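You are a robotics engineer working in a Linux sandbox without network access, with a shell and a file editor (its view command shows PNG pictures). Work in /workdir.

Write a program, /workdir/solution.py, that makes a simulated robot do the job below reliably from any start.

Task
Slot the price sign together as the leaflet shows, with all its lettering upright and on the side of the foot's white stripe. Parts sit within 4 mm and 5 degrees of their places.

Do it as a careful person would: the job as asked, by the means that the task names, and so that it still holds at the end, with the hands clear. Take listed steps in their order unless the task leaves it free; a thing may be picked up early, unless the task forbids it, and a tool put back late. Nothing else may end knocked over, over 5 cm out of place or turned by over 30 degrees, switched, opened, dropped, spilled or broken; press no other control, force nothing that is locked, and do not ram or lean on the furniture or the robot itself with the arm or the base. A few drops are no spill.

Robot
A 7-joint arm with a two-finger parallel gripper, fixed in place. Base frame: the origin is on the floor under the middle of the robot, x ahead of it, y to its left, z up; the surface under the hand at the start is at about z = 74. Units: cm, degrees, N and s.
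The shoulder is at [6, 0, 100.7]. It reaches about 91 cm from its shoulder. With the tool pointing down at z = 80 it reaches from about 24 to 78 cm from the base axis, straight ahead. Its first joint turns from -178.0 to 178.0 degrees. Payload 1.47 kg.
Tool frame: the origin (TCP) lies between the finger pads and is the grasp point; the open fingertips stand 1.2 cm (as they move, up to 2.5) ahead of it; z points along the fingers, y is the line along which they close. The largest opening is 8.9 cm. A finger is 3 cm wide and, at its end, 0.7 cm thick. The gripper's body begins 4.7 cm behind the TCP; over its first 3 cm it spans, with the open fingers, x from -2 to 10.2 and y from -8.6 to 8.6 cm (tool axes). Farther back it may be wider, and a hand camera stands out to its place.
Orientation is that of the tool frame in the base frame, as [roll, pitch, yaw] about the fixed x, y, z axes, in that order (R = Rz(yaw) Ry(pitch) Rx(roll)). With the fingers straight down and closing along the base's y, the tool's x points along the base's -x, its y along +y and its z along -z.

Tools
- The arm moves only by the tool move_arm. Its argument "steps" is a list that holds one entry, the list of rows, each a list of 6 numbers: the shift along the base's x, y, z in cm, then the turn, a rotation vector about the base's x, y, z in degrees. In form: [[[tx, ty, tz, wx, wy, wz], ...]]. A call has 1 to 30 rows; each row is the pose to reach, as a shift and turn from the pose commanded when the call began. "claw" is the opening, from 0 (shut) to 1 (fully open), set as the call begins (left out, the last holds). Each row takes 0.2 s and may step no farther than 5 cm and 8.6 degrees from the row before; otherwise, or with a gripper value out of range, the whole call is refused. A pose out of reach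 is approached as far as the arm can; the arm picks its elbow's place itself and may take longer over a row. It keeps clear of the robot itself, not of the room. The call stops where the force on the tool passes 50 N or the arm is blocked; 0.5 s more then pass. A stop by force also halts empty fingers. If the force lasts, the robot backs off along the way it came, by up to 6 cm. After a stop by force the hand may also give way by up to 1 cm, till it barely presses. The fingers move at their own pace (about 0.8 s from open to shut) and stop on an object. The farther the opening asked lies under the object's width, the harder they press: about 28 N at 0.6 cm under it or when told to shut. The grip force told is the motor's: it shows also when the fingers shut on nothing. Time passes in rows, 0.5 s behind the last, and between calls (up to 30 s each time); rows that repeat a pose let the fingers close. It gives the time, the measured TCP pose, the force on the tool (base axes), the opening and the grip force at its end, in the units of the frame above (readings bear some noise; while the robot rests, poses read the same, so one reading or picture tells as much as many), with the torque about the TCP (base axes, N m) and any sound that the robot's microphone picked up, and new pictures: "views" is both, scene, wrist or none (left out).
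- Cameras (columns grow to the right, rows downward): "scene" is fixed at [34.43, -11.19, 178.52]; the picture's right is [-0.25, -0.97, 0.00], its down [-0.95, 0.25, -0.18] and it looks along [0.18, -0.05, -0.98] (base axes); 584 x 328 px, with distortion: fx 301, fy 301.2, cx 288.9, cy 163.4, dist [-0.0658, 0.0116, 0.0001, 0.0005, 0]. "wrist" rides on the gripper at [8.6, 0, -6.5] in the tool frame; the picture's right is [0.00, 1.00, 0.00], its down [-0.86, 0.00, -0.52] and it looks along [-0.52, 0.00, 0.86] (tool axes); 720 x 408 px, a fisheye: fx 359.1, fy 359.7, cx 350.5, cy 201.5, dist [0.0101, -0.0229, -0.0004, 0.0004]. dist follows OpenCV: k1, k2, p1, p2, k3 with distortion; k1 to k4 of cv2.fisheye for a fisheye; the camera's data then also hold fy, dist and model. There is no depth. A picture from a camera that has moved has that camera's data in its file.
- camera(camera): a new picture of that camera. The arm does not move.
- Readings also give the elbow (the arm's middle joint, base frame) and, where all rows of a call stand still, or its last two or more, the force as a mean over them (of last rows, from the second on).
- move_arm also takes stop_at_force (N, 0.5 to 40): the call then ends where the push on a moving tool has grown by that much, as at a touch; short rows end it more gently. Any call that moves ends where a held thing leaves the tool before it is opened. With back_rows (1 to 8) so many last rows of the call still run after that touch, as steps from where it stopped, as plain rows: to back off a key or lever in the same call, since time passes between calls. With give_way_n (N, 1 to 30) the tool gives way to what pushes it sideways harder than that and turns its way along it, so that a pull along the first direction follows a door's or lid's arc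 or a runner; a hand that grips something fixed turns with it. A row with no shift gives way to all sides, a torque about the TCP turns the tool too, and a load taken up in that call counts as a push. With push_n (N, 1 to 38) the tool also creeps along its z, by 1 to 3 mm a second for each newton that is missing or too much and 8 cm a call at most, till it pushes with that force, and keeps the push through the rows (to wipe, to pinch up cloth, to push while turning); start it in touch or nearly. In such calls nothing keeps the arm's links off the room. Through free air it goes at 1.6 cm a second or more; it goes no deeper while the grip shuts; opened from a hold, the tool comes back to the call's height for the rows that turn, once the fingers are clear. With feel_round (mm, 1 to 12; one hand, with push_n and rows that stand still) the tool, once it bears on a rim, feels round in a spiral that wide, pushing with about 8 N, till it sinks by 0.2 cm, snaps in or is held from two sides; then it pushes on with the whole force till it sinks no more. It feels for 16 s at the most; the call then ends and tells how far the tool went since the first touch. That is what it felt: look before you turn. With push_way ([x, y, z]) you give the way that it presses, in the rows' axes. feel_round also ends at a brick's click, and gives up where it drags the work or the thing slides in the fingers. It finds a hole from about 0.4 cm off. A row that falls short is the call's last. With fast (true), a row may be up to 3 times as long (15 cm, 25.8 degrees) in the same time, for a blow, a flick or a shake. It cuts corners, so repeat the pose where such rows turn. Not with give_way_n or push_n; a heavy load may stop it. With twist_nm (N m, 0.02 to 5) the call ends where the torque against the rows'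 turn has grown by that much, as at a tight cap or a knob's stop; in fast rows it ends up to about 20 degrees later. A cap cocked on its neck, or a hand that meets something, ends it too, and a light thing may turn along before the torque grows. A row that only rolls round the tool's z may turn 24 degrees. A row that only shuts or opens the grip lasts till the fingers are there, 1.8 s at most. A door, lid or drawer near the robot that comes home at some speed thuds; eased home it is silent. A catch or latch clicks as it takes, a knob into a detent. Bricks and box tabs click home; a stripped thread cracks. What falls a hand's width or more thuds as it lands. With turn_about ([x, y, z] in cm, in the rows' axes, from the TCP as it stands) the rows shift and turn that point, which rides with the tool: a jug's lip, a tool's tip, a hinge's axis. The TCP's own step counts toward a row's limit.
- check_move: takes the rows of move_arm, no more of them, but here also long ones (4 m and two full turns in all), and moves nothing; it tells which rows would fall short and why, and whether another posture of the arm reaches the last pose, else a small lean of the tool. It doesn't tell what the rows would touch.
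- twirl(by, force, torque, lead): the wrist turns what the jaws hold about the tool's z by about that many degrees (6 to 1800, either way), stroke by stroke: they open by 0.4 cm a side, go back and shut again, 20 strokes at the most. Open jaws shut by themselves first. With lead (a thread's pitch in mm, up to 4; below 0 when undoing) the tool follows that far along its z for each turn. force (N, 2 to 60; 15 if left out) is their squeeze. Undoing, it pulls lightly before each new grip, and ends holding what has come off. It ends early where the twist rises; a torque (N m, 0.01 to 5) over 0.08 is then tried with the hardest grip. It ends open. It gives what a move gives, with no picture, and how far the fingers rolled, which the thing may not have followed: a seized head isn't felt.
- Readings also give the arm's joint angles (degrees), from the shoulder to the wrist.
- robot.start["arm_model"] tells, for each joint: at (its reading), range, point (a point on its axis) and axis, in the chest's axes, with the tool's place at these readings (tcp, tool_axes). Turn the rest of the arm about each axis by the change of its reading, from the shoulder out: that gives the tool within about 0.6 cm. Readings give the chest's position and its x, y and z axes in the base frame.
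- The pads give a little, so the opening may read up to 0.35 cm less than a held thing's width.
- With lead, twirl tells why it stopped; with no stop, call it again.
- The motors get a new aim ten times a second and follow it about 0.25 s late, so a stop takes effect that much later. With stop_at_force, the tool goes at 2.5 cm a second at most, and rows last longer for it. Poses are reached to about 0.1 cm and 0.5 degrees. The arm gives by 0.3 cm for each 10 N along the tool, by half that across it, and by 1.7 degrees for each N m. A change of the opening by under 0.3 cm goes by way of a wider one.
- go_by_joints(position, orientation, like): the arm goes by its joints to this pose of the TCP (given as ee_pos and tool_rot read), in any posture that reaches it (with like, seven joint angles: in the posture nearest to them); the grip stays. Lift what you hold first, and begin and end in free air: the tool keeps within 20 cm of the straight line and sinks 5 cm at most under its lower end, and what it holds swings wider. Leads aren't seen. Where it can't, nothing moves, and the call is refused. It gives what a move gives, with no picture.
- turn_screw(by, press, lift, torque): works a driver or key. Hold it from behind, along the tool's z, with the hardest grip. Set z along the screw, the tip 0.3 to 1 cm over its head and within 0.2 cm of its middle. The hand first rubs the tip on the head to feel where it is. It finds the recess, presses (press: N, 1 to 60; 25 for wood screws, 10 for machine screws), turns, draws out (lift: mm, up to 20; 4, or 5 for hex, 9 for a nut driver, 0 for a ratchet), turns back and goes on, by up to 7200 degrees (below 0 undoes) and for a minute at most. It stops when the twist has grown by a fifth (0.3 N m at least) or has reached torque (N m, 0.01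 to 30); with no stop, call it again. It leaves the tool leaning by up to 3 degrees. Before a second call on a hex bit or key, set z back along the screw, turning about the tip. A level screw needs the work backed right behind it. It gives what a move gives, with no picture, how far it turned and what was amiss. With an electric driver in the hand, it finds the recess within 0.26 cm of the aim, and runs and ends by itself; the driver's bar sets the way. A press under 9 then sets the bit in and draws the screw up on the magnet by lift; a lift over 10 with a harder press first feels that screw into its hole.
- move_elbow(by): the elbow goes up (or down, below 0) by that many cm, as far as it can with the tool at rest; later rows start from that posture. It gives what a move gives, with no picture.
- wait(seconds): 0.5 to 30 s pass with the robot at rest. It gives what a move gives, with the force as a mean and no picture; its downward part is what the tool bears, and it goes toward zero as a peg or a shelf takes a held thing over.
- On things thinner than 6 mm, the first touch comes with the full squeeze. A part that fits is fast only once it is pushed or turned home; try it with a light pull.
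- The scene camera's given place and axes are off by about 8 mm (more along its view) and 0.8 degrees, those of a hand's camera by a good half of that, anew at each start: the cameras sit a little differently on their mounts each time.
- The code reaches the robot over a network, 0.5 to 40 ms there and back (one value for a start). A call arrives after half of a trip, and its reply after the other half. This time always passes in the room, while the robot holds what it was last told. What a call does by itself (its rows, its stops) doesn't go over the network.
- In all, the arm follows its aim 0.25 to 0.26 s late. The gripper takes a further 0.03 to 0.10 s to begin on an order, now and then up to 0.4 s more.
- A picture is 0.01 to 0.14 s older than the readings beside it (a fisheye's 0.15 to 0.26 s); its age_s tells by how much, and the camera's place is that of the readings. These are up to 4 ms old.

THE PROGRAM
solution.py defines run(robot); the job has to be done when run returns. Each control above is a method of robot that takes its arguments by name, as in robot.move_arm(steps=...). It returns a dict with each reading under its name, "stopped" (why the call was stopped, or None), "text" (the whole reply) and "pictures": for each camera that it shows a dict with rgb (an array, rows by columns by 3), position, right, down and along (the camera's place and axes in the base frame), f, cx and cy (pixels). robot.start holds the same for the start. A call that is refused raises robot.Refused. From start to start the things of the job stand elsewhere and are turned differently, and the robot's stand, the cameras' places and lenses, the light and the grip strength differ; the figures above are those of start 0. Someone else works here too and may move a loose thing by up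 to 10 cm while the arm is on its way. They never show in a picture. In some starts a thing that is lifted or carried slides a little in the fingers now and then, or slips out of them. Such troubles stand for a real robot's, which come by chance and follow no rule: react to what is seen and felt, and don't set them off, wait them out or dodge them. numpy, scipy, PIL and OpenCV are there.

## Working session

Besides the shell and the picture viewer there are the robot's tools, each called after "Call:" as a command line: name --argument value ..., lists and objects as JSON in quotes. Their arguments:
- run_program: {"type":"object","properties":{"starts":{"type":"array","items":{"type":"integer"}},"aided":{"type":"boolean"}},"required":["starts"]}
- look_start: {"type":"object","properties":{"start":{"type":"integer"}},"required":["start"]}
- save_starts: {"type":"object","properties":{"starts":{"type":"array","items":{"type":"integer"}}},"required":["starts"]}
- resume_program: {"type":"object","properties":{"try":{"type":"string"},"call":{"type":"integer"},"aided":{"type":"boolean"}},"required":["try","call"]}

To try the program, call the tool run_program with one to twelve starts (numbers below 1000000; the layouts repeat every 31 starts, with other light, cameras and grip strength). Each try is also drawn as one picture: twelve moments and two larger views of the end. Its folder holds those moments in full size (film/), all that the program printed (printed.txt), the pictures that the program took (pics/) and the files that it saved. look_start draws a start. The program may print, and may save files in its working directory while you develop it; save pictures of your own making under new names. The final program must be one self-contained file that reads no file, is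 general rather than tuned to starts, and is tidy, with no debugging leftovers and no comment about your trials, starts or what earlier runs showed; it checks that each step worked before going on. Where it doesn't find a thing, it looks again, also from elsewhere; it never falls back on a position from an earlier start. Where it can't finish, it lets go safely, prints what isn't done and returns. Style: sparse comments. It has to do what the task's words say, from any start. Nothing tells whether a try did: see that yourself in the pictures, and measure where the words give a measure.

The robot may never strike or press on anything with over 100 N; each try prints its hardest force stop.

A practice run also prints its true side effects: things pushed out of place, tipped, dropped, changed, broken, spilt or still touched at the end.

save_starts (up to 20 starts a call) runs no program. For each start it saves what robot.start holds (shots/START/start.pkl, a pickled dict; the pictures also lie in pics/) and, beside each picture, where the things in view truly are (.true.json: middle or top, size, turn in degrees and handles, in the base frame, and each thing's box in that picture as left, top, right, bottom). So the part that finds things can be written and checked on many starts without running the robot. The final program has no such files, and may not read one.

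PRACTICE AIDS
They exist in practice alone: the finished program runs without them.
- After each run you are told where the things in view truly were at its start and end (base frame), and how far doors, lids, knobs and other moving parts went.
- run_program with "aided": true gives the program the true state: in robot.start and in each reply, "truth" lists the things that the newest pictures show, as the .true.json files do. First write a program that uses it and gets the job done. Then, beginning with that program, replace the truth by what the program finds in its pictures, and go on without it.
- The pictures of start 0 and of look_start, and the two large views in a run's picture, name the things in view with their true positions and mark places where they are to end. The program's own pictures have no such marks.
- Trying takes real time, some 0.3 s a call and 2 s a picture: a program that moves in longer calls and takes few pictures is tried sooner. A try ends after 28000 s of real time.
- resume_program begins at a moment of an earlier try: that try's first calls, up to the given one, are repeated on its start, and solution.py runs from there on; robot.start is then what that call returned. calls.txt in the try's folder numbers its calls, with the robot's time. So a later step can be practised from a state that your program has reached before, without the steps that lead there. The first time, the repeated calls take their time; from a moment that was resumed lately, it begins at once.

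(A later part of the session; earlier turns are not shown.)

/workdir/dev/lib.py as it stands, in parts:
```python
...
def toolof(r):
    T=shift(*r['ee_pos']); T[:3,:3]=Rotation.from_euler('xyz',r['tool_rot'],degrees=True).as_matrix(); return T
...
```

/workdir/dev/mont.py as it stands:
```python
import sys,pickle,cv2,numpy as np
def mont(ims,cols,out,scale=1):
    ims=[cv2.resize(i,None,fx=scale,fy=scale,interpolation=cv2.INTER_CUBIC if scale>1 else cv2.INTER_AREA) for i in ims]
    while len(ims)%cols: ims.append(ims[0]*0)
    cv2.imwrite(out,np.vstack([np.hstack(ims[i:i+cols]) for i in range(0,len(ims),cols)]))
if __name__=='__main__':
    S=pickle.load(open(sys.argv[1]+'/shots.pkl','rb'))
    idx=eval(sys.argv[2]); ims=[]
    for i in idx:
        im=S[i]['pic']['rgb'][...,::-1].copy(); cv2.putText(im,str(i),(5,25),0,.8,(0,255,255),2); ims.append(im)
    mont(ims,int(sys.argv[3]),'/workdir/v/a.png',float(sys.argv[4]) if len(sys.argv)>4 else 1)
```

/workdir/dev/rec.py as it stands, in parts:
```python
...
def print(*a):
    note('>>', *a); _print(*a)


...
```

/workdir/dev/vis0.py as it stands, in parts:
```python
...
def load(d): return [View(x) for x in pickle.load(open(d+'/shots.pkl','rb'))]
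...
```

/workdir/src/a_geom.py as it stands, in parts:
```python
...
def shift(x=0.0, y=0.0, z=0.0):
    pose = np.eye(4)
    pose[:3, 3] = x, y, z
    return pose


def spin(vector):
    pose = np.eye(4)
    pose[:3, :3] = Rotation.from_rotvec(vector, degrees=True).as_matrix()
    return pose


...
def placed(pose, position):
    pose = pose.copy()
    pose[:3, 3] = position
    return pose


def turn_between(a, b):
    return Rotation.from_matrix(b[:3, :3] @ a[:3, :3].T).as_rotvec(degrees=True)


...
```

Call:
run_program --starts '[1,2,8,15,16,17,18,19,20,21,22,23]' --aided true

```text
start 1: the program ran to its end; ended at 7355 s after 2866 calls; force stops 0; side effects: none; picture: runs/016_start1/film.png
truly, at the start (base frame, cm): sign foot middle [61.7, -22.1, 75.4], turned -77.0 degrees; grooved upright middle [66.4, -43.3, 75.1], turned -95.0 degrees; grooved upright middle [56.2, -48.9, 75.1], turned -87.0 degrees; grooved upright middle [57.8, -59.9, 75.1], turned -77.0 degrees; blue name slat middle [60.1, 3.9, 76.9], turned -81.0 degrees; red name slat middle [49.3, 2.2, 76.9], turned -81.0 degrees; yellow name slat middle [54.7, 3.0, 76.9], turned -81.0 degrees; blue price slat middle [72.3, -0.7, 76.9], turned -91.0 degrees; red price slat middle [77.8, -0.8, 76.9], turned -91.0 degrees; yellow price slat middle [66.8, -0.7, 76.9], turned -91.0 degrees; header rail middle [45.1, -27.2, 76.2], turned -105.0 degrees; name slat rest middle [54.7, 3.0, 74.8], turned -81.0 degrees; price slat rest middle [72.3, -0.7, 74.8], turned -91.0 degrees; red line plug middle [50.0, 18.4, 74.8], turned -18.0 degrees; blue line plug middle [55.4, 18.4, 74.8], turned -18.0 degrees; yellow line plug middle [60.8, 18.4, 74.8], turned -18.0 degrees
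truly, at the end (base frame, cm): sign foot middle [61.7, -22.1, 75.4], turned -77.0 degrees; grooved upright middle [64.2, -33.3, 83.8], turned 103.0 degrees; grooved upright middle [62.6, -26.0, 83.8], turned 103.0 degrees; grooved upright middle [59.1, -10.8, 83.8], turned 103.0 degrees; blue name slat middle [60.8, -18.3, 79.1], turned -77.0 degrees; red name slat middle [60.8, -18.3, 83.7], turned -77.0 degrees; yellow name slat middle [60.8, -18.3, 88.3], turned -77.0 degrees; blue price slat middle [63.4, -29.6, 79.1], turned -77.0 degrees; red price slat middle [63.4, -29.5, 83.7], turned -77.0 degrees; yellow price slat middle [63.4, -29.6, 88.3], turned -77.0 degrees; header rail middle [61.6, -22.1, 93.0], turned -77.0 degrees; price sign leaflet middle [90.5, -38.3, 87.3], turned -85.0 degrees; plastic cup middle [91.5, -11.0, 80.4], turned 90.0 degrees; price slat rest middle [72.3, -0.7, 74.8], turned -91.0 degrees; plastic cup middle [91.3, -3.3, 80.4], turned 130.0 degrees; name slat rest middle [54.7, 3.0, 74.8], turned -81.0 degrees
Trouble: the fingers did not get the upright squarely 165.8
Trouble: the upright is not in its place 564.5
Trouble: the blue name slat is not in its place 644.9
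Trouble: the red name slat is not in its place 922.5
Trouble: the yellow price slat is not in its place 1319.8
Trouble: the upright is not in its place 1698.7
Trouble: the red price slat is not in its place 2327.7
Trouble: the blue price slat is not in its place 2973.8
Trouble: the upright is out of reach 3605.9
Trouble: the upright is out of reach 4336.2
Trouble: the upright is out of reach 5052.3
Trouble: the upright is out of reach 5716.9
Trouble: the upright is out of reach 6218.9
Trouble: the upright is out of reach 6720.8
Trouble: the upright is out of reach 7354.7
Not done: the upright is out of reach. Missing from the sign: upright, upright, blue name slat, blue price slat, red name slat, red price slat, yellow price slat.
calls 2867 real 9448 cpu 2511

start 2: the program ran to its end; ended at 2371 s after 849 calls; force stops 0; side effects: none; picture: runs/016_start2/film.png
truly, at the start (base frame, cm): sign foot middle [70.8, -19.1, 75.4], turned 89.0 degrees; grooved upright middle [62.1, -41.4, 75.1], turned -90.0 degrees; grooved upright middle [56.3, -46.5, 75.1], turned -95.0 degrees; grooved upright middle [58.0, -56.2, 75.1], turned -83.0 degrees; blue name slat middle [60.1, 6.1, 76.9], turned -70.0 degrees; red name slat middle [49.8, 2.4, 76.9], turned -70.0 degrees; yellow name slat middle [54.9, 4.3, 76.9], turned -70.0 degrees; blue price slat middle [74.2, 2.6, 76.9], turned -102.0 degrees; red price slat middle [79.6, 1.5, 76.9], turned -102.0 degrees; yellow price slat middle [68.9, 3.8, 76.9], turned -102.0 degrees; header rail middle [54.6, -23.1, 76.2], turned 106.0 degrees; name slat rest middle [54.9, 4.3, 74.8], turned -70.0 degrees; price slat rest middle [74.2, 2.6, 74.8], turned -102.0 degrees; red line plug middle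 [50.0, 23.4, 74.8], turned -18.0 degrees
truly, at the end (base frame, cm): sign foot middle [67.6, -18.0, 75.4], turned 89.0 degrees; grooved upright middle [67.3, -29.9, 83.9], turned 89.0 degrees; grooved upright middle [67.8, -6.2, 83.8], turned 89.0 degrees; grooved upright middle [67.6, -13.6, 83.9], turned 89.0 degrees; blue name slat middle [67.5, -21.7, 79.1], turned 89.0 degrees; red name slat middle [67.5, -21.5, 83.7], turned 89.0 degrees; yellow name slat middle [68.0, -21.8, 88.3], turned 89.0 degrees; blue price slat middle [67.7, -10.1, 79.1], turned 89.0 degrees; red price slat middle [67.7, -9.9, 83.8], turned 89.0 degrees; yellow price slat middle [69.1, 3.8, 76.9], turned -102.0 degrees; header rail middle [54.6, -23.1, 76.2], turned 106.0 degrees; red line plug middle [50.0, 23.4, 74.8], turned -18.0 degrees; blue line plug middle [55.4, 23.4, 74.8], turned -18.0 degrees; yellow line plug middle [60.8, 23.4, 74.8], turned -18.0 degrees; white line plug middle [66.2, 23.4, 74.8], turned -18.0 degrees; name slat rest middle [54.7, 4.2, 74.8], turned -70.0 degrees
Trouble: the foot is no longer where it was 417.9
Trouble: the foot is no longer where it was 693.2
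Trouble: the foot is no longer where it was 839.3
Trouble: the foot is no longer where it was 937.0
Trouble: the foot is no longer where it was 1087.8
Trouble: the foot is no longer where it was 1187.2
Trouble: the foot is no longer where it was 1286.0
Trouble: the foot is no longer where it was 1384.9
Trouble: the foot is no longer where it was 1524.3
Trouble: the foot is not to be found 1630.4
Trouble: the foot is not to be found 1748.6
Trouble: the foot is not to be found 1878.8
Trouble: the foot is not to be found 2008.2
Trouble: the foot is not to be found 2131.1
Trouble: the foot is not to be found 2254.4
Trouble: the foot is not to be found 2371.4
Not done: the foot is not to be found. Missing from the sign: yellow price slat, header.
calls 850 real 3509 cpu 1023

start 8: the program ran to its end; ended at 644 s after 327 calls; force stops 0; side effects: none; picture: runs/016_start8/film.png
truly, at the start (base frame, cm): sign foot middle [65.2, -7.6, 75.4], turned -69.0 degrees; grooved upright middle [62.8, -31.0, 75.1], turned -85.0 degrees; grooved upright middle [61.7, -37.1, 75.1], turned -92.0 degrees; grooved upright middle [62.6, -43.9, 75.1], turned -82.0 degrees; blue name slat middle [60.8, 21.6, 76.9], turned -79.0 degrees; red name slat middle [49.9, 19.6, 76.9], turned -79.0 degrees; yellow name slat middle [55.3, 20.6, 76.9], turned -79.0 degrees; blue price slat middle [77.1, 13.8, 76.9], turned -86.0 degrees; red price slat middle [82.6, 14.2, 76.9], turned -86.0 degrees; yellow price slat middle [71.6, 13.4, 76.9], turned -86.0 degrees; header rail middle [47.4, -13.7, 76.2], turned -111.0 degrees
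truly, at the end (base frame, cm): sign foot middle [65.2, -7.6, 75.4], turned -69.0 degrees; grooved upright middle [66.6, -11.3, 83.8], turned 111.0 degrees; grooved upright middle [69.2, -18.3, 83.8], turned 111.0 degrees; grooved upright middle [61.1, 3.2, 83.8], turned 111.0 degrees; blue name slat middle [63.8, -4.0, 79.1], turned -69.0 degrees; red name slat middle [63.8, -4.0, 83.7], turned -69.0 degrees; yellow name slat middle [63.8, -4.0, 88.3], turned -69.0 degrees; blue price slat middle [67.9, -14.8, 79.1], turned -69.0 degrees; red price slat middle [67.9, -14.8, 83.7], turned -69.0 degrees; yellow price slat middle [67.9, -14.8, 88.3], turned -69.0 degrees; header rail middle [65.1, -7.5, 93.1], turned -69.0 degrees; price slat rest middle [77.5, 13.8, 74.8], turned -86.0 degrees; name slat rest middle [55.3, 20.6, 74.8], turned -79.0 degrees; plastic cup middle [91.5, 4.0, 80.4], turned 90.0 degrees; plastic cup middle [91.3, 11.7, 80.4], turned 130.0 degrees; plastic cup middle [91.1, 19.4, 80.4], turned 170.0 degrees
Not done: the upright may not sit fully home.
done
calls 328 real 1107 cpu 134

start 15: the program ran to its end; ended at 552 s after 259 calls; force stops 0; side effects: none; picture: runs/016_start15/film.png
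truly, at the start (base frame, cm): sign foot middle [72.4, -7.3, 75.4], turned 88.0 degrees; grooved upright middle [53.3, -27.2, 75.1], turned -82.0 degrees; grooved upright middle [60.9, -35.8, 75.1], turned -81.0 degrees; grooved upright middle [60.6, -44.9, 75.1], turned -113.0 degrees; blue name slat middle [62.5, 20.8, 76.9], turned -86.0 degrees; red name slat middle [51.5, 20.0, 76.9], turned -86.0 degrees; yellow name slat middle [57.0, 20.4, 76.9], turned -86.0 degrees; blue price slat middle [75.5, 13.8, 76.9], turned -90.0 degrees; red price slat middle [81.0, 13.9, 76.9], turned -90.0 degrees; yellow price slat middle [70.0, 13.8, 76.9], turned -90.0 degrees; header rail middle [49.9, -6.9, 76.2], turned 119.0 degrees; name slat rest middle [57.0, 20.4, 74.8], turned -86.0 degrees; price slat rest middle [75.5, 13.8, 74.8], turned -90.0 degrees; red line plug middle [50.0, 33.4, 74.8], turned -18.0 degrees
truly, at the end (base frame, cm): sign foot middle [68.7, -7.2, 75.4], turned 88.0 degrees; grooved upright middle [68.8, -3.2, 83.8], turned 88.0 degrees; grooved upright middle [69.1, 4.3, 83.8], turned 88.0 degrees; grooved upright middle [68.2, -18.7, 83.8], turned 88.0 degrees; blue name slat middle [68.5, -10.9, 79.1], turned 88.0 degrees; red name slat middle [68.5, -11.0, 83.7], turned 88.0 degrees; yellow name slat middle [68.5, -10.8, 88.3], turned 88.0 degrees; blue price slat middle [69.0, 0.6, 79.1], turned 88.0 degrees; red price slat middle [69.0, 0.6, 83.7], turned 88.0 degrees; yellow price slat middle [69.0, 0.6, 88.3], turned 88.0 degrees; header rail middle [68.7, -7.2, 93.0], turned 88.0 degrees; plastic cup middle [91.5, 4.0, 80.4], turned 90.0 degrees; plastic cup middle [91.3, 11.7, 80.4], turned 130.0 degrees; price slat rest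 middle [75.5, 13.8, 74.8], turned -90.0 degrees; plastic cup middle [91.1, 19.4, 80.4], turned 170.0 degrees; plastic cup middle [99.1, 4.3, 80.4], turned -110.0 degrees
done
calls 260 real 965 cpu 113

start 16: the program ran to its end; ended at 514 s after 237 calls; force stops 0; side effects: none; picture: runs/016_start16/film.png
truly, at the start (base frame, cm): sign foot middle [69.5, -19.6, 75.4], turned 70.0 degrees; grooved upright middle [65.3, -40.0, 75.1], turned -89.0 degrees; grooved upright middle [53.8, -44.7, 75.1], turned -89.0 degrees; grooved upright middle [48.0, -51.6, 75.1], turned -98.0 degrees; blue name slat middle [49.4, 5.0, 76.9], turned -62.0 degrees; red name slat middle [39.7, -0.2, 76.9], turned -62.0 degrees; yellow name slat middle [44.6, 2.4, 76.9], turned -62.0 degrees; blue price slat middle [70.1, 4.9, 76.9], turned -89.0 degrees; red price slat middle [75.6, 5.0, 76.9], turned -89.0 degrees; yellow price slat middle [64.6, 4.8, 76.9], turned -89.0 degrees; header rail middle [48.2, -22.4, 76.2], turned -80.0 degrees; name slat rest middle [44.6, 2.4, 74.8], turned -62.0 degrees; red line plug middle [50.0, 23.4, 74.8], turned -18.0 degrees; blue line plug middle [55.4, 23.4, 74.8], turned -18.0 degrees; yellow line plug middle [60.8, 23.4, 74.8], turned -18.0 degrees; white line plug middle [66.2, 23.4, 74.8], turned -18.0 degrees
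truly, at the end (base frame, cm): sign foot middle [66.2, -18.6, 75.4], turned 71.0 degrees; grooved upright middle [67.6, -14.8, 83.8], turned 70.0 degrees; grooved upright middle [70.1, -7.7, 83.8], turned 71.0 degrees; grooved upright middle [62.4, -29.4, 83.8], turned 71.0 degrees; blue name slat middle [65.0, -22.2, 79.1], turned 71.0 degrees; red name slat middle [65.0, -22.1, 83.7], turned 70.0 degrees; yellow name slat middle [65.0, -22.2, 88.3], turned 70.0 degrees; blue price slat middle [68.8, -11.2, 79.1], turned 71.0 degrees; red price slat middle [68.9, -11.2, 83.7], turned 71.0 degrees; yellow price slat middle [68.8, -11.3, 88.3], turned 71.0 degrees; header rail middle [66.3, -18.6, 93.0], turned 71.0 degrees; plastic cup middle [91.5, -6.0, 80.4], turned 90.0 degrees; price slat rest middle [70.2, 4.9, 74.8], turned -89.0 degrees; plastic cup middle [91.3, 1.7, 80.4], turned 130.0 degrees; price sign leaflet middle [91.7, -35.6, 87.3], turned -90.0 degrees; plastic cup middle [99.1, -5.7, 80.4], turned -110.0 degrees
done
calls 238 real 930 cpu 109

start 17: the program ran to its end; ended at 607 s after 295 calls; force stops 0; side effects: none; picture: runs/016_start17/film.png
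truly, at the start (base frame, cm): sign foot middle [60.0, -17.3, 75.4], turned -89.0 degrees; grooved upright middle [57.6, -38.3, 75.1], turned -81.0 degrees; grooved upright middle [57.4, -47.1, 75.1], turned -89.0 degrees; grooved upright middle [60.0, -52.7, 75.1], turned -84.0 degrees; blue name slat middle [49.5, -1.4, 76.9], turned -98.0 degrees; red name slat middle [38.6, 0.1, 76.9], turned -98.0 degrees; yellow name slat middle [44.0, -0.7, 76.9], turned -98.0 degrees; blue price slat middle [74.7, 5.9, 76.9], turned -76.0 degrees; red price slat middle [80.0, 7.3, 76.9], turned -76.0 degrees; yellow price slat middle [69.4, 4.6, 76.9], turned -76.0 degrees; header rail middle [38.4, -28.2, 76.2], turned 61.0 degrees; name slat rest middle [44.0, -0.7, 74.8], turned -98.0 degrees
truly, at the end (base frame, cm): sign foot middle [60.0, -17.3, 75.4], turned -89.0 degrees; grooved upright middle [60.1, -21.3, 83.8], turned 91.0 degrees; grooved upright middle [59.8, -5.8, 83.8], turned 91.0 degrees; grooved upright middle [60.2, -28.8, 83.8], turned 91.0 degrees; blue name slat middle [59.9, -13.6, 79.1], turned -89.0 degrees; red name slat middle [59.9, -13.5, 83.7], turned -89.0 degrees; yellow name slat middle [60.0, -13.6, 88.3], turned -89.0 degrees; blue price slat middle [60.1, -25.1, 79.1], turned -89.0 degrees; red price slat middle [60.1, -25.1, 83.7], turned -89.0 degrees; yellow price slat middle [60.2, -25.2, 88.3], turned -89.0 degrees; header rail middle [60.1, -17.3, 93.0], turned -89.0 degrees; name slat rest middle [44.0, -0.7, 74.8], turned -98.0 degrees; price sign leaflet middle [86.1, -37.9, 87.3], turned -80.0 degrees
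Trouble: the arm was stopped: stopped in row 6: the held thing left the tool; the commanded pose is now the measured one 128.1
Trouble: the arm was stopped: stopped in row 1: the held thing left the tool; the commanded pose is now the measured one 312.3
done
calls 296 real 1038 cpu 118

start 18: the program ran to its end; ended at 593 s after 285 calls; force stops 0; side effects: none; picture: runs/016_start18/film.png
truly, at the start (base frame, cm): sign foot middle [66.7, -21.2, 75.4], turned -77.0 degrees; grooved upright middle [47.0, -33.6, 75.1], turned -57.0 degrees; grooved upright middle [53.2, -44.4, 75.1], turned -84.0 degrees; grooved upright middle [65.4, -52.4, 75.1], turned -74.0 degrees; blue name slat middle [51.4, 5.8, 76.9], turned -99.0 degrees; red name slat middle [40.5, 7.6, 76.9], turned -99.0 degrees; yellow name slat middle [46.0, 6.7, 76.9], turned -99.0 degrees; blue price slat middle [70.1, 6.0, 76.9], turned -70.0 degrees; red price slat middle [75.3, 7.9, 76.9], turned -70.0 degrees; yellow price slat middle [64.9, 4.2, 76.9], turned -70.0 degrees; header rail middle [41.4, -15.5, 76.2], turned 162.0 degrees
truly, at the end (base frame, cm): sign foot middle [61.9, -19.6, 75.4], turned -77.0 degrees; grooved upright middle [64.4, -30.8, 83.8], turned 103.0 degrees; grooved upright middle [62.8, -23.5, 83.8], turned -77.0 degrees; grooved upright middle [59.4, -8.4, 83.8], turned 103.0 degrees; blue name slat middle [61.1, -16.0, 79.1], turned -77.0 degrees; red name slat middle [61.1, -16.0, 83.7], turned -78.0 degrees; yellow name slat middle [61.1, -15.9, 88.3], turned -77.0 degrees; blue price slat middle [63.6, -27.1, 79.1], turned -77.0 degrees; red price slat middle [63.6, -27.2, 83.7], turned -77.0 degrees; yellow price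 slat middle [63.7, -27.2, 88.3], turned -77.0 degrees; header rail middle [62.0, -19.6, 93.0], turned -77.0 degrees; price sign leaflet middle [87.5, -37.6, 87.3], turned -86.0 degrees; price slat rest middle [70.0, 6.0, 74.8], turned -70.0 degrees
Trouble: the arm was stopped: the held thing left the tool; the commanded pose is now the measured one 128.5
done
calls 286 real 1008 cpu 130

start 19: the program ran to its end; ended at 658 s after 201 calls; force stops 0; side effects: none; picture: runs/016_start19/film.png
truly, at the start (base frame, cm): sign foot middle [72.1, -7.9, 75.4], turned 76.0 degrees; grooved upright middle [52.9, -27.0, 75.1], turned -74.0 degrees; grooved upright middle [55.3, -35.9, 75.1], turned -98.0 degrees; grooved upright middle [62.4, -43.5, 75.1], turned -103.0 degrees; blue name slat middle [55.9, 18.9, 76.9], turned -53.0 degrees; red name slat middle [47.0, 12.3, 76.9], turned -53.0 degrees; yellow name slat middle [51.5, 15.6, 76.9], turned -53.0 degrees; blue price slat middle [74.3, 14.7, 76.9], turned -82.0 degrees; red price slat middle [79.7, 15.5, 76.9], turned -82.0 degrees; yellow price slat middle [68.8, 13.9, 76.9], turned -82.0 degrees; header rail middle [43.5, -12.1, 76.2], turned -3.0 degrees; name slat rest middle [51.5, 15.6, 74.8], turned -53.0 degrees; red line plug middle [55.0, 33.4, 74.8], turned -18.0 degrees; blue line plug middle [60.4, 33.4, 74.8], turned -18.0 degrees; yellow line plug middle [65.8, 33.4, 74.8], turned -18.0 degrees; white line plug middle [71.2, 33.4, 74.8], turned -18.0 degrees
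truly, at the end (base frame, cm): sign foot middle [68.8, -7.8, 75.4], turned 77.0 degrees; grooved upright middle [69.7, -3.8, 83.8], turned 77.0 degrees; grooved upright middle [71.8, -37.6, 75.1], turned -27.0 degrees; grooved upright middle [71.4, 3.5, 83.8], turned -103.0 degrees; blue name slat middle [55.9, 18.9, 76.9], turned -53.0 degrees; red name slat middle [47.0, 12.3, 76.9], turned -53.0 degrees; yellow name slat middle [51.5, 15.6, 76.9], turned -53.0 degrees; blue price slat middle [74.3, 14.7, 76.9], turned -82.0 degrees; red price slat middle [79.7, 15.5, 76.9], turned -82.0 degrees; yellow price slat middle [68.8, 13.9, 76.9], turned -82.0 degrees; header rail middle [43.5, -12.1, 76.2], turned -3.0 degrees; name slat rest middle [51.5, 15.6, 74.8], turned -53.0 degrees; price slat rest middle [74.3, 14.7, 74.8], turned -82.0 degrees; red line plug middle [55.0, 33.4, 74.8], turned -18.0 degrees; blue line plug middle [60.4, 33.4, 74.8], turned -18.0 degrees
Trouble: the fingers did not get the upright squarely 115.7
Trouble: the arm was stopped: the held thing left the tool; the commanded pose is now the measured one 238.5
Trouble: the upright is out of reach 343.5
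Trouble: the upright is out of reach 389.7
Trouble: the upright is out of reach 431.8
Trouble: the upright is out of reach 477.2
Trouble: the upright is out of reach 520.9
Trouble: the upright is out of reach 566.8
Trouble: the upright is out of reach 612.7
Trouble: the upright is out of reach 658.5
Not done: the upright is out of reach. Missing from the sign: upright, blue name slat, blue price slat, red name slat, red price slat, yellow name slat, yellow price slat, header.
calls 202 real 1275 cpu 362

start 20: the program ran to its end; ended at 582 s after 265 calls; force stops 0; side effects: none; picture: runs/016_start20/film.png
truly, at the start (base frame, cm): sign foot middle [68.4, -18.9, 75.4], turned -80.0 degrees; grooved upright middle [50.3, -37.4, 75.1], turned -119.0 degrees; grooved upright middle [61.0, -46.8, 75.1], turned -93.0 degrees; grooved upright middle [51.2, -53.8, 75.1], turned -99.0 degrees; blue name slat middle [57.9, -1.2, 76.9], turned -89.0 degrees; red name slat middle [46.9, -1.4, 76.9], turned -89.0 degrees; yellow name slat middle [52.4, -1.3, 76.9], turned -89.0 degrees; blue price slat middle [76.3, 1.8, 76.9], turned -94.0 degrees; red price slat middle [81.8, 1.4, 76.9], turned -94.0 degrees; yellow price slat middle [70.8, 2.3, 76.9], turned -94.0 degrees; header rail middle [41.0, -23.1, 76.2], turned 24.0 degrees; name slat rest middle [52.4, -1.3, 74.8], turned -89.0 degrees; red line plug middle [50.0, 23.4, 74.8], turned -18.0 degrees; blue line plug middle [55.4, 23.4, 74.8], turned -18.0 degrees; yellow line plug middle [60.8, 23.4, 74.8], turned -18.0 degrees; white line plug middle [66.2, 23.4, 74.8], turned -18.0 degrees
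truly, at the end (base frame, cm): sign foot middle [62.8, -24.1, 75.4], turned -93.0 degrees; grooved upright middle [62.6, -28.1, 83.8], turned 87.0 degrees; grooved upright middle [62.3, -35.6, 83.8], turned 87.0 degrees; grooved upright middle [63.4, -12.6, 83.8], turned 87.0 degrees; blue name slat middle [63.0, -20.3, 79.1], turned -93.0 degrees; red name slat middle [63.0, -20.3, 83.7], turned -93.0 degrees; yellow name slat middle [63.0, -20.2, 88.3], turned -93.0 degrees; blue price slat middle [62.4, -31.8, 79.1], turned -93.0 degrees; red price slat middle [62.4, -31.9, 83.7], turned -93.0 degrees; yellow price slat middle [62.4, -31.9, 88.3], turned -93.0 degrees; header rail middle [62.9, -24.1, 93.0], turned -93.0 degrees; price sign leaflet middle [89.8, -33.6, 87.3], turned -87.0 degrees
done
calls 266 real 1036 cpu 135

start 21: the program ran to its end; ended at 557 s after 263 calls; force stops 0; side effects: none; picture: runs/016_start21/film.png
truly, at the start (base frame, cm): sign foot middle [73.8, -17.9, 75.4], turned -94.0 degrees; grooved upright middle [65.5, -40.2, 75.1], turned -88.0 degrees; grooved upright middle [59.6, -46.7, 75.1], turned -89.0 degrees; grooved upright middle [67.2, -52.4, 75.1], turned -84.0 degrees; blue name slat middle [53.0, 7.1, 76.9], turned -93.0 degrees; red name slat middle [42.0, 7.6, 76.9], turned -93.0 degrees; yellow name slat middle [47.5, 7.4, 76.9], turned -93.0 degrees; blue price slat middle [69.5, 8.5, 76.9], turned -82.0 degrees; red price slat middle [74.9, 9.3, 76.9], turned -82.0 degrees; yellow price slat middle [64.0, 7.8, 76.9], turned -82.0 degrees; header rail middle [47.7, -26.0, 76.2], turned 41.0 degrees
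truly, at the end (base frame, cm): sign foot middle [68.5, -12.9, 75.4], turned -96.0 degrees; grooved upright middle [68.2, -16.9, 83.8], turned 84.0 degrees; grooved upright middle [67.4, -24.4, 83.8], turned 84.0 degrees; grooved upright middle [69.7, -1.5, 83.8], turned 84.0 degrees; blue name slat middle [68.9, -9.2, 79.1], turned -96.0 degrees; red name slat middle [69.0, -9.1, 83.7], turned -96.0 degrees; yellow name slat middle [69.0, -9.2, 88.3], turned -96.0 degrees; blue price slat middle [67.8, -20.6, 79.1], turned -96.0 degrees; red price slat middle [67.8, -20.6, 83.7], turned -96.0 degrees; yellow price slat middle [67.8, -20.7, 88.3], turned -96.0 degrees; header rail middle [68.6, -12.9, 93.0], turned -96.0 degrees; plastic cup middle [91.3, 1.7, 80.4], turned 130.0 degrees; plastic cup middle [91.5, -6.0, 80.4], turned 90.0 degrees; price slat rest middle [69.7, 8.6, 74.8], turned -82.0 degrees; plastic cup middle [91.1, 9.4, 80.4], turned 170.0 degrees; plastic cup middle [98.9, 2.0, 80.4], turned -70.0 degrees
done
calls 264 real 1018 cpu 135

start 22: the program ran to its end; ended at 699 s after 236 calls; force stops 0; side effects: none; picture: runs/016_start22/film.png
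truly, at the start (base frame, cm): sign foot middle [54.4, -20.1, 75.4], turned 14.0 degrees; grooved upright middle [54.4, -38.0, 75.1], turned -66.0 degrees; grooved upright middle [56.0, -46.8, 75.1], turned -89.0 degrees; grooved upright middle [58.9, -55.4, 75.1], turned -105.0 degrees; blue name slat middle [52.2, 0.2, 76.9], turned -97.0 degrees; red name slat middle [41.3, 1.5, 76.9], turned -97.0 degrees; yellow name slat middle [46.7, 0.9, 76.9], turned -97.0 degrees; blue price slat middle [74.9, 4.0, 76.9], turned -80.0 degrees; red price slat middle [80.3, 5.0, 76.9], turned -80.0 degrees; yellow price slat middle [69.5, 3.0, 76.9], turned -80.0 degrees; header rail middle [75.4, -16.8, 76.2], turned -80.0 degrees; name slat rest middle [46.7, 0.9, 74.8], turned -97.0 degrees; red line plug middle [50.0, 23.4, 74.8], turned -18.0 degrees; blue line plug middle [55.4, 23.4, 74.8], turned -18.0 degrees; yellow line plug middle [60.8, 23.4, 74.8], turned -18.0 degrees; price slat rest middle [74.9, 4.0, 74.8], turned -80.0 degrees
truly, at the end (base frame, cm): sign foot middle [54.4, -20.1, 75.4], turned 14.0 degrees; grooved upright middle [58.2, -19.1, 83.8], turned 14.0 degrees; grooved upright middle [65.5, -17.3, 83.8], turned 14.0 degrees; grooved upright middle [43.2, -22.8, 83.8], turned -166.0 degrees; blue name slat middle [50.8, -20.9, 79.1], turned 14.0 degrees; red name slat middle [43.9, 1.0, 76.0], turned -96.0 degrees; yellow name slat middle [47.1, 0.8, 76.9], turned -97.0 degrees; blue price slat middle [61.8, -18.1, 79.1], turned 14.0 degrees; red price slat middle [80.3, 5.0, 76.9], turned -80.0 degrees; yellow price slat middle [69.5, 3.0, 76.9], turned -80.0 degrees; header rail middle [75.4, -16.8, 76.2], turned -80.0 degrees; name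 slat rest middle [46.7, 0.9, 74.8], turned -97.0 degrees; red line plug middle [50.0, 23.4, 74.8], turned -18.0 degrees; blue line plug middle [55.4, 23.4, 74.8], turned -18.0 degrees; yellow line plug middle [60.8, 23.4, 74.8], turned -18.0 degrees; price slat rest middle [74.9, 4.0, 74.8], turned -80.0 degrees
Trouble: the arm was stopped: stopped in row 6: the held thing left the tool; the commanded pose is now the measured one 92.2
Trouble: the arm was stopped: stopped in row 6: the held thing left the tool; the commanded pose is now the measured one 357.1
Trouble: the red name slat is out of reach 421.3
Trouble: the red name slat is out of reach 466.2
Trouble: the red name slat is out of reach 513.4
Trouble: the red name slat is out of reach 560.7
Trouble: the red name slat is out of reach 606.5
Trouble: the red name slat is out of reach 653.8
Trouble: the red name slat is out of reach 699.5
Not done: the red name slat is out of reach. Missing from the sign: red name slat, red price slat, yellow name slat, yellow price slat, header.
calls 237 real 1532 cpu 512

start 23: the program ran to its end; ended at 619 s after 304 calls; force stops 0; side effects: none; picture: runs/016_start23/film.png
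truly, at the start (base frame, cm): sign foot middle [64.5, -18.7, 75.4], turned -167.0 degrees; grooved upright middle [59.7, -36.9, 75.1], turned -100.0 degrees; grooved upright middle [50.5, -47.5, 75.1], turned -62.0 degrees; grooved upright middle [57.5, -56.5, 75.1], turned -89.0 degrees; blue name slat middle [62.8, -0.7, 76.9], turned -92.0 degrees; red name slat middle [51.8, -0.3, 76.9], turned -92.0 degrees; yellow name slat middle [57.3, -0.5, 76.9], turned -92.0 degrees; blue price slat middle [74.5, 2.3, 76.9], turned -100.0 degrees; red price slat middle [79.9, 1.4, 76.9], turned -100.0 degrees; yellow price slat middle [69.1, 3.2, 76.9], turned -100.0 degrees; header rail middle [36.8, -21.5, 76.2], turned -93.0 degrees; red line plug middle [50.0, 18.4, 74.8], turned -18.0 degrees; blue line plug middle [55.4, 18.4, 74.8], turned -18.0 degrees; name slat rest middle [57.3, -0.5, 74.8], turned -92.0 degrees; yellow line plug middle [60.8, 18.4, 74.8], turned -18.0 degrees; white line plug middle [66.2, 18.4, 74.8], turned -18.0 degrees
truly, at the end (base frame, cm): sign foot middle [64.5, -18.7, 75.4], turned -167.0 degrees; grooved upright middle [53.3, -21.2, 83.8], turned -167.0 degrees; grooved upright middle [75.7, -16.1, 83.8], turned 13.0 degrees; blue name slat middle [68.1, -17.8, 79.1], turned -167.0 degrees; red name slat middle [68.1, -17.8, 83.7], turned -167.0 degrees; header rail middle [64.4, -18.6, 93.0], turned -167.0 degrees; name slat rest middle [57.2, -0.5, 74.8], turned -92.0 degrees; price slat rest middle [74.4, 2.3, 74.8], turned -100.0 degrees; plastic cup middle [91.5, -11.0, 80.4], turned 90.0 degrees; price sign leaflet middle [91.9, -37.5, 87.3], turned -90.0 degrees
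Trouble: the arm was stopped: stopped in row 6: the held thing left the tool; the commanded pose is now the measured one 90.0
Trouble: the fingers did not get the upright squarely 189.4
done
calls 305 real 1046 cpu 122
```

```bash
cd /workdir
grep -v '   #' runs/016_start1/trace.txt | grep -v '^survey\|^mount' | sed -n '1,150p' | cut -c1-170
```

```text
plan upright 0.73 [ 0.   -0.71  0.71] [-0.    1.89 -0.7 ] [0. 0. 0.] 4.8000000000000025 [ -62.1    49.27   14.14   89.36   61.01   30.53 -109.25]
hover [-0.04 -0.03  0.  ] 0.21592924744737582
held upright [-0.   -0.03  0.01] 83 0.91 1.00
held upright [0.2  0.02 0.19] 85 1.00 1.00
SLID [0.2  0.   0.19]
sign [ 0.11  0.01  0.    0.   -0.    0.07] 161 0.98 0.94
lower [ 0.12 -0.04  1.55] [-0.4  0.1  0.3] True
  push [-2.39  1.84  3.51]
lower [ 0.13 -0.01  0.63] [ 0.3 -0.3 -0.8] False
lower [ 0.11 -0.04  0.09] [-0.4  0.  -0.3] True
foot [ 61.7  -22.02  75.35] -77.0
inspect upright [-0.    0.    0.21  0.88  0.28  2.46] 243 0.91 1.00
plan upright 0.71 [ 0.   -0.71  0.71] [-0.    1.89 -0.7 ] [0. 0. 0.] 4.8000000000000025 [ -26.48   53.55  -17.24   82.87   90.29   32.48 -104.05]
hover [-0.08 -0.01 -0.  ] 0.07177308377065714
held upright [-0.01 -0.04  0.1 ] 85 0.89 1.00
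held upright [0.14 0.03 0.26] 91 0.92 1.00
SLID [0.14 0.   0.26]
sign [ 0.04 -0.03  0.    0.    0.   -0.1 ] 315 0.92 0.95
lower [-0.    0.    1.55] [ 0.3 -0.6 -0.2] True
  push [ 0.64 -0.71 -0.07]
lower [0.02 0.03 0.49] [-0.5  0.1 -0.1] False
lower [-0.07  0.01  0.12] [ 0.7 -0.5 -0.6] True
foot [ 61.66 -22.    75.35] -77.1
inspect upright [-0.03 -0.01  0.52  2.18 -0.35 -0.81] 177 0.83 1.00
inspect upright [0.01 0.01 0.17 0.76 0.23 2.12] 243 0.93 1.00
foot [ 61.66 -21.98  75.35] -77.0
inspect upright [-0.01 -0.01 -0.03  0.17 -0.11 -0.04] 178 0.94 1.00
plan upright 1.92 [ 0.   -0.71  0.71] [-0.    1.89 -0.7 ] [  0. -10.  -0.] 5.000000000000002 [-60.94  71.19   7.42  49.48  46.76  46.44 -91.89]
hover [ 0.   -0.01  0.  ] 0.10177700831314371
>> Trouble: the fingers did not get the upright squarely 165.8
trace of upright [ 51.6  -55.6   74.45]
any way upright [ 48.94 -56.57  75.08] [-0.03  1.    0.  ] 0.89 lying 0.90 2
plan upright 0.8 [ 0.   -0.71  0.71] [-0.    1.89 -0.7 ] [0. 0. 0.] 4.8000000000000025 [ -81.46   61.53   27.56   72.16   28.93   46.47 -102.25]
hover [-0.01 -0.06  0.  ] 0.023915032968854298
held upright [-0.02 -0.03  0.  ] 83 0.97 1.00
held upright [-0.02  0.01  0.14] 85 0.97 1.00
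SLID [-0.    0.    0.14]
sign [ 0.22 -0.13  0.    0.   -0.    0.08] 587 0.81 0.94
lower [ 0.1  -0.2   1.87] [0.3 0.3 0.3] True
  push [-1.    0.83  2.99]
lower [-0.03 -0.11  1.67] [-1.5  2.1  0.3] True
  push [-1.02  2.25  4.37]
lower [-0.14 -0.08  1.6 ] [-0.5  0.8  0.1] True
  push [-0.84  2.3   1.18]
lower [-0.01  0.01  1.3 ] [-0.6  1.3  0.5] True
  push [0.18 1.52 0.18]
lower [-0.08  0.07  0.63] [ 1.7 -0.8 -1.8] False
lower [-0.08  0.08  0.07] [-0.9  0.3  0.5] True
foot [ 61.67 -22.01  75.35] -77.0
inspect upright [-0.02 -0.02  0.32  1.46 -0.23 -1.04] 177 0.86 1.00
inspect upright [0.01 0.01 0.21 0.86 0.29 2.09] 243 0.91 1.00
inspect upright [-0.01 -0.01  0.12  0.33  0.42  0.55] 242 0.89 1.00
foot [ 61.69 -22.01  75.35] -77.0
inspect upright [-0.01 -0.01 -0.06  0.09 -0.11 -0.05] 178 0.94 1.00
plan blue name slat 0.38 [ 0.  0. -1.] [0.  0.  3.1] [0. 0. 0.] 3.2 [ -6.    26.91  10.87 110.84  -7.21  42.88 -89.78]
hover [ 0.12 -0.1  -0.  ] 0.022323296497293428
held blue name slat [0.03 0.   0.05] 143 1.00 1.00
held blue name slat [ 0.05 -0.04 -0.3 ] 141 1.00 0.97
sign [-0.05 -0.08  0.   -0.    0.   -0.18] 576 0.87 1.00
lower [ 0.24 -0.15 15.18] [ 0.  -0.3  0.2] False
lower [-0.2  -0.31  4.96] [0.9 0.1 0.1] False
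lower [-0.01 -0.27  4.53] [0.35 0.32 0.01] False
foot [ 61.65 -22.    75.35] -77.0
inspect blue name slat [-0.    0.01  0.14  1.54 -0.03  0.03] 192 1.00 0.87
inspect upright [-0.01 -0.02  0.32  1.42 -0.24 -0.54] 177 0.95 1.00
inspect upright [0.   0.01 0.12 0.61 0.25 2.16] 243 0.94 1.00
inspect upright [-0.01 -0.01  0.16  0.52  0.58  0.66] 226 0.87 1.00
foot [ 61.63 -21.98  75.35] -77.0
inspect upright [-0.   -0.   -0.1  -0.08 -0.09  0.04] 169 0.94 1.00
plan blue price slat 0.13 [-0.  0. -1.] [0.  0.  3.1] [0. 0. 0.] 3.2 [  7.21  49.32 -11.83  73.01  10.48  58.71  84.87]
hover [ 0.05  0.05 -0.  ] 0.12098114408143251
held blue price slat [-0.01  0.03  0.03] 77 0.98 0.98
held blue price slat [ 0.06 -0.02 -0.07] 82 0.99 0.97
sign [-0.06 -0.05 -0.   -0.   -0.   -0.17] 865 0.93 0.87
lower [ 0.05  0.01 15.22] [-0.4 -0.2 -0.4] False
lower [0.06 0.03 5.36] [-0.7  0.7 -0.2] False
lower [ 0.04 -0.15  4.71] [ 0.18  0.26 -0.31] False
foot [ 61.62 -22.01  75.35] -77.0
inspect blue price slat [-0.    0.01  0.04  1.09 -1.34  0.03] 76 0.99 0.90
inspect upright [-0.02 -0.01  0.48  1.93 -0.38 -0.61] 179 0.94 1.00
inspect upright [0.   0.01 0.17 0.83 0.24 2.06] 227 0.96 1.00
inspect upright [-0.01 -0.01  0.12  0.46  0.52  0.51] 226 0.87 1.00
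foot [ 61.66 -21.98  75.35] -77.0
inspect upright [-0.01 -0.01 -0.09 -0.18 -0.04 -0.13] 178 0.94 1.00
plan red name slat 0.28 [-0.  0. -1.] [0.  0.  3.1] [0. 0. 0.] 3.2 [  0.85   9.77   2.02 136.26  -0.61  33.97  84.48]
hover [ 0.01  0.06 -0.  ] 0.11145315519264003
held red name slat [ 0.1  -0.05 -0.49] 137 0.93 1.00
held red name slat [ 0.1  -0.07 -0.57] 136 0.95 0.83
sign [-0.08 -0.09 -0.    0.    0.   -0.08] 705 0.95 0.80
lower [-0.09  0.3  10.9 ] [ 0.   0.2 -1.3] False
lower [0.08 0.13 0.62] [ 0.5  0.  -0.6] False
lower [ 0.09  0.28 -0.01] [0.4 0.1 1.1] True
foot [ 61.7  -21.98  75.35] -77.3
inspect red name slat [-0.    0.03  0.15  2.16 -0.29  0.02] 192 0.99 0.79
inspect upright [-0.01 -0.02  0.37  1.5  -0.28 -0.42] 183 0.95 1.00
inspect upright [0.   0.01 0.14 0.67 0.17 1.21] 227 0.95 1.00
inspect upright [-0.02 -0.03  0.2   0.73 -1.58  0.79] 203 0.92 0.99
foot [ 61.67 -21.99  75.35] -77.0
inspect upright [ 0.   -0.   -0.12 -0.05 -0.03  0.04] 169 0.95 1.00
plan red price slat 1.16 [-0.  0. -1.] [0.  0.  3.1] [5. 0. 0.] 3.4000000000000004 [  6.07  57.89 -12.32  58.98  12.06  59.21  85.01]
hover [0.  0.1 0. ] 0.17331689515576085
held red price slat [0.01 0.05 0.07] 81 1.00 0.80
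held red price slat [ 0.02 -0.04 -0.01] 94 0.98 0.82
sign [-0.01  0.01  0.   -0.    0.   -0.2 ] 1021 0.90 0.80
lower [ 0.2  -0.1  10.65] [ 0.5  1.  -0.1] False
lower [ 0.22 -0.14  0.75] [-0.5 -0.1 -0.3] False
lower [ 0.25 -0.11  0.02] [-0.1 -0.2  0.7] True
foot [ 61.68 -21.97  75.35] -76.6
inspect red price slat [-0.    0.01 -0.03  1.2  -0.25  0.01] 78 1.00 0.78
inspect upright [ 0.01 -0.02  0.2   1.27 -0.12 -0.12] 183 0.94 1.00
inspect upright [ 0.   -0.    0.12  0.79  0.17  1.09] 208 0.92 1.00
inspect upright [0.   0.01 0.2  0.55 0.25 0.72] 207 0.91 1.00
plan yellow name slat 0.13 [-0.  0. -1.] [0.  0.  3.1] [0. 0. 0.] 3.2 [ 11.92  18.24  -8.52 124.12   4.33  37.91  81.75]
hover [-0.02  0.16 -0.  ] 0.23959654886646914
held yellow name slat [0.05 0.04 0.43] 136 1.00 0.95
held yellow name slat [ 0.1  -0.02 -0.07] 144 1.00 0.79
sign [-0.05 -0.07  0.    0.   -0.   -0.34] 816 0.86 0.68
lower [ 0.01 -0.31  6.19] [ 0.2  0.5 -0.5] False
lower [ 0.   -0.33  0.64] [ 0.   0.4 -1. ] False
lower [ 0.1  -0.29  0.42] [-0.2  0.5  0.2] True
  push [-0.87  0.66  3.84]
lower [ 0.15 -0.25  0.39] [-0.4  0.   0.6] True
  push [ 0.08 -0.05  4.35]
lower [-0.07 -0.27  0.4 ] [ 1.  -0.5  1.3] True
  push [0.24 0.43 4.44]
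foot [ 61.75 -22.09  75.35] -76.5
inspect yellow name slat [-0.    0.01  0.    1.5  -0.01  0.1 ] 194 1.00 1.00
inspect upright [-0.03 -0.01 -0.02  0.64  0.57 -1.04] 183 0.95 1.00
inspect upright [-0.05 -0.03  0.14  0.87  1.44  0.77] 208 0.97 1.00
inspect upright [-0.02 -0.02  0.22  0.78  0.75  0.17] 188 0.88 1.00
plan yellow price slat 0.14 [-0.  0. -1.] [0.  0.  3.1] [0. 0. 0.] 3.2 [-1.96 37.43  1.62 92.71 -1.29 49.87 90.95]
hover [-0.05  0.04  0.  ] 0.2980163141517653
held yellow price slat [-0.03  0.01 -0.  ] 93 0.96 0.80
held yellow price slat [-0.04 -0.01 -0.01] 93 1.00 0.70
sign [-0.05  0.02 -0.    0.    0.   -0.5 ] 1076 0.82 0.78
lower [0.23 0.06 6.36] [ 0.1 -0.2  0.6] False
lower [ 0.27 -0.11  4.81] [0.1 0.3 1.6] True
  push [-0.38  0.5   4.76]
lower [ 0.17 -0.03  4.76] [-0.1  0.5  1.2] True
  push [-0.35  0.74  4.09]
lower [0.19 0.04 4.77] [-0.1 -0.1 -0.3] True
  push [0.24 0.59 3.36]
lower [0.18 0.1  4.75] [-0.1  0.4  0.8] True
  push [0.4  0.08 3.82]
held yellow price slat [ 0.02 -0.01 -0.02] 93 0.98 0.71
sign [-0.1   0.08 -0.    0.   -0.   -0.57] 1077 0.87 0.78
lower [-0.07  0.13  6.26] [ 0.  -0.4  1.1] False
lower [-0.15  0.49  0.52] [ 0.3 -1.   0.1] False
lower [-0.05  0.33 -0.03] [ 0.1 -0.4  1.3] True
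foot [ 61.78 -22.    75.35] -77.1
```

```bash
cd /workdir/dev; export OMP_NUM_THREADS=1; cat > a1.py <<'EOF'
from lib import *
# drift between believed aim and measured pose, per call
run=sys.argv[1]; L=pickle.load(open('../runs/'+run+'/log.pkl','rb')); aim=toolof(L[0][2])
for n,(name,kw,r) in enumerate(L[1:int(sys.argv[3])],1):
    if not isinstance(r,dict) or 'ee_pos' not in r: continue
    T=toolof(r)
    if name=='go_by_joints':
        aim=shift(*kw['position']); aim[:3,:3]=Rotation.from_euler('xyz',kw['orientation'],degrees=True).as_matrix()
    else:
        row=np.array(kw['steps'][0][-1]); aim=placed(spin(row[3:])@aim,aim[:3,3]+row[:3])
    if n>=int(sys.argv[2]): print(n,name[:4],len(kw.get('steps',[[]])[0]),T[:3,3]-aim[:3,3],turn_between(aim,T),(r['stopped'] or '')[:30])
    if r['stopped']: aim=T
EOF
python3 a1.py 016_start1 120 200; python3 - <<'EOF'
import pickle
L=pickle.load(open('../runs/016_start1/log.pkl','rb'))
print([r['text'] for n,k,r in L if n=='go_by_joints' and isinstance(r,dict)][5])
EOF
```

```text
120 go_b 0 [ 0.02  0.03 -0.03] [0.11 0.09 0.03] 
121 move 3 [ 0.03  0.02 -0.03] [ 0.21  0.08 -0.06] 
122 go_b 0 [ 0.02 -0.02 -0.08] [-0.23  0.17 -0.12] 
123 move 5 [ 0.29  0.05 -0.1 ] [ 0.1   0.02 -0.02] 
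124 move 2 [0.31 0.04 0.01] [0.1  0.02 0.01] 
125 move 2 [0.29 0.01 0.13] [ 0.2   0.03 -0.09] 
126 move 1 [0.18 0.14 0.19] [ 0.18  0.13 -0.09] 
127 move 2 [0.18 0.14 0.18] [ 0.2   0.03 -0.09] 
128 move 2 [0.11 0.11 0.12] [ 0.2   0.03 -0.09] 
129 move 6 [-0.03  0.23 -0.16] [ 0.17  0.23 -0.09] 
130 go_b 0 [-0.04 -0.03 -0.  ] [ 0.24 -0.15 -0.02] 
131 move 3 [-0.04 -0.05  0.07] [ 0.24 -0.15 -0.02] 
132 move 3 [-0.17  0.18 -0.11] [0.1  0.02 0.08] 
133 move 2 [-0.15  0.05 -0.01] [ 0.22 -0.05  0.16] 
134 move 6 [ 0.07  0.04 -0.13] [0.19 0.05 0.16] 
135 move 3 [-0.37 -0.12 -0.21] [0.19 0.05 0.16] 
136 move 5 [-0.18 -0.08 -0.01] [0.19 0.05 0.16] 
137 move 2 [-0.18 -0.07 -0.01] [0.19 0.05 0.16] 
138 move 1 [-0.12 -0.15  0.02] [0.19 0.05 0.16] 
139 move 2 [-0.05 -0.13 -0.02] [-0.    0.    0.16] 
140 go_b 0 [-0.01 -0.01  0.04] [ 0.06 -0.05  0.08] 
141 move 3 [-0.01 -0.01  0.04] [ 0.06 -0.08  0.18] 
142 go_b 0 [0.06 0.   0.03] [0.14 0.04 0.18] 
143 move 3 [ 0.01  0.   -0.02] [ 0.19  0.12 -0.02] 
144 go_b 0 [ 0.02  0.05 -0.05] [-0.2   0.11 -0.11] 
145 move 5 [-0.37  0.25 -0.01] [ 0.1   0.1  -0.01] 
146 move 2 [-0.18  0.15 -0.01] [ 0.1  -0.   -0.13] 
147 move 1 [-0.13  0.1  -0.18] [ 0.1   0.1  -0.13] 
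148 move 2 [-0.12  0.1  -0.18] [ 0.1  -0.   -0.13] 
149 move 2 [-0.06  0.01 -0.08] [ 0.1  -0.   -0.13] 
150 move 5 [0.17 0.16 0.28] [ 0.1   0.1  -0.13] 
151 go_b 0 [0.06 0.08 0.02] [0.08 0.12 0.01] 
152 move 3 [ 0.05  0.03 -0.08] [0.07 0.12 0.01] 
153 move 3 [ 0.14 -0.08 -0.11] [0.07 0.12 0.01] 
154 move 6 [0.05 0.01 0.02] [0.07 0.12 0.01] 
155 move 3 [ 0.06  0.03 -0.01] [0.07 0.12 0.01] 
156 move 5 [ 0.04 -0.15  0.02] [0.07 0.12 0.01] 
157 move 2 [ 0.04 -0.15  0.02] [0.07 0.12 0.01] 
158 move 1 [-0.08 -0.17 -0.09] [0.07 0.12 0.01] 
159 move 2 [ 0.01 -0.16 -0.09] [0.1  0.02 0.01] 
160 go_b 0 [-0.03  0.01  0.01] [-0.22 -0.02 -0.02] 
161 move 3 [ 0.   -0.02  0.  ] [-0.28  0.04  0.08] 
162 go_b 0 [ 0.06 -0.03 -0.06] [ 0.05  0.09 -0.1 ] 
163 move 3 [ 0.04 -0.02 -0.03] [ 0.   -0.   -0.19] 
164 go_b 0 [-0.03  0.01 -0.03] [ 0.02 -0.1   0.12] 
165 move 3 [-0.    0.   -0.01] [0.08 0.11 0.13] 
166 go_b 0 [ 0.07  0.01 -0.05] [-0.02  0.1   0.01] 
167 move 5 [ 0.14 -0.01 -0.01] [-0.    0.    0.11] 
168 move 2 [ 0.08 -0.   -0.04] [-0.02  0.1   0.22] 
169 move 1 [-0.05 -0.2   0.  ] [-0.02  0.1   0.12] 
170 move 2 [-0.05 -0.18  0.  ] [-0.    0.    0.12] 
171 move 2 [-0.02 -0.13  0.03] [-0.02  0.1   0.12] 
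172 move 5 [ 0.12 -0.25 -0.12] [-0.    0.    0.12] 
173 go_b 0 [ 0.05  0.09 -0.02] [0.   0.   0.09] 
174 move 3 [ 0.   -0.06  0.03] [0.1  0.02 0.09] 
175 move 3 [ 0.05 -0.34 -0.25] [0.07 0.12 0.09] 
176 move 2 [-0.01 -0.23 -0.13] [0.07 0.12 0.19] 
177 move 6 [-0.04 -0.04  0.05] [0.07 0.12 0.19] 
178 move 3 [ 0.13 -0.21 -0.03] [0.15 0.24 0.19] 
179 move 7 [ 0.14 -0.06  1.16] [0.05 0.22 0.19] stopped in row 6: the force on
180 move 2 [-0.1   0.07  0.  ] [0. 0. 0.] 
181 move 1 [ 0.12  0.04 -0.24] [0. 0. 0.] 
182 move 2 [ 0.07  0.13 -0.16] [-0.05 -0.22  0.  ] 
183 go_b 0 [ 0.04 -0.02 -0.03] [0.07 0.09 0.  ] 
184 move 3 [-0.03  0.07 -0.03] [0.02 0.14 0.11] 
185 go_b 0 [-0.02 -0.    0.04] [-0.05 -0.08  0.08] 
186 move 3 [ 0.   -0.    0.03] [ 0.    0.   -0.02] 
187 go_b 0 [-0.02  0.15 -0.11] [-0.1   0.1   0.16] 
188 move 5 [-0.32 -0.03 -0.26] [0.   0.1  0.06] 
189 move 2 [-0.29 -0.06 -0.33] [-0.1   0.2  -0.12] 
190 move 2 [-0.16 -0.09 -0.24] [ 0.2  -0.1  -0.23] 
191 move 1 [-0.24  0.14 -0.23] [ 0.2  -0.1  -0.23] 
192 move 2 [-0.26  0.14 -0.26] [ 0.2  -0.   -0.23] 
193 move 2 [-0.18 -0.02 -0.23] [ 0.2  -0.   -0.23] 
194 move 5 [-0.12 -0.23 -0.31] [ 0.2   0.2  -0.23] 
195 go_b 0 [-0.06 -0.03  0.  ] [ 0.07  0.22 -0.28] 
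196 move 3 [-0.    0.04  0.01] [ 0.06  0.22 -0.28] 
197 move 3 [-0.24  0.14 -0.07] [ 0.03 -0.09  0.02] 
198 move 2 [-0.13  0.11  0.05] [ 0.04 -0.09  0.03] 
199 move 6 [-0.03  0.03 -0.03] [ 0.04 -0.09  0.03] 
clock: 53.3
ee_pos: [59.12, -23.1, 98.72]
tool_rot: [174.9, 0.1, -4.8]
force: [1.2, 0.0, 0.1]
wrist_torque: [-0.01, 0.03, -0.02]
gripper_width: 8.88
finger_force: 0.0
joint angles: [-21.3, 19.6, -0.4, 88.8, -5.1, 70.4, -15.2]
elbow: [19.51, -5.49, 126.33]
chest position: [0.01, 0.0, 100.7]
chest axes: [[1.0, 0.0, 0.0], [0.0, 1.0, 0.0], [0.0, 0.0, 1.0]]
```

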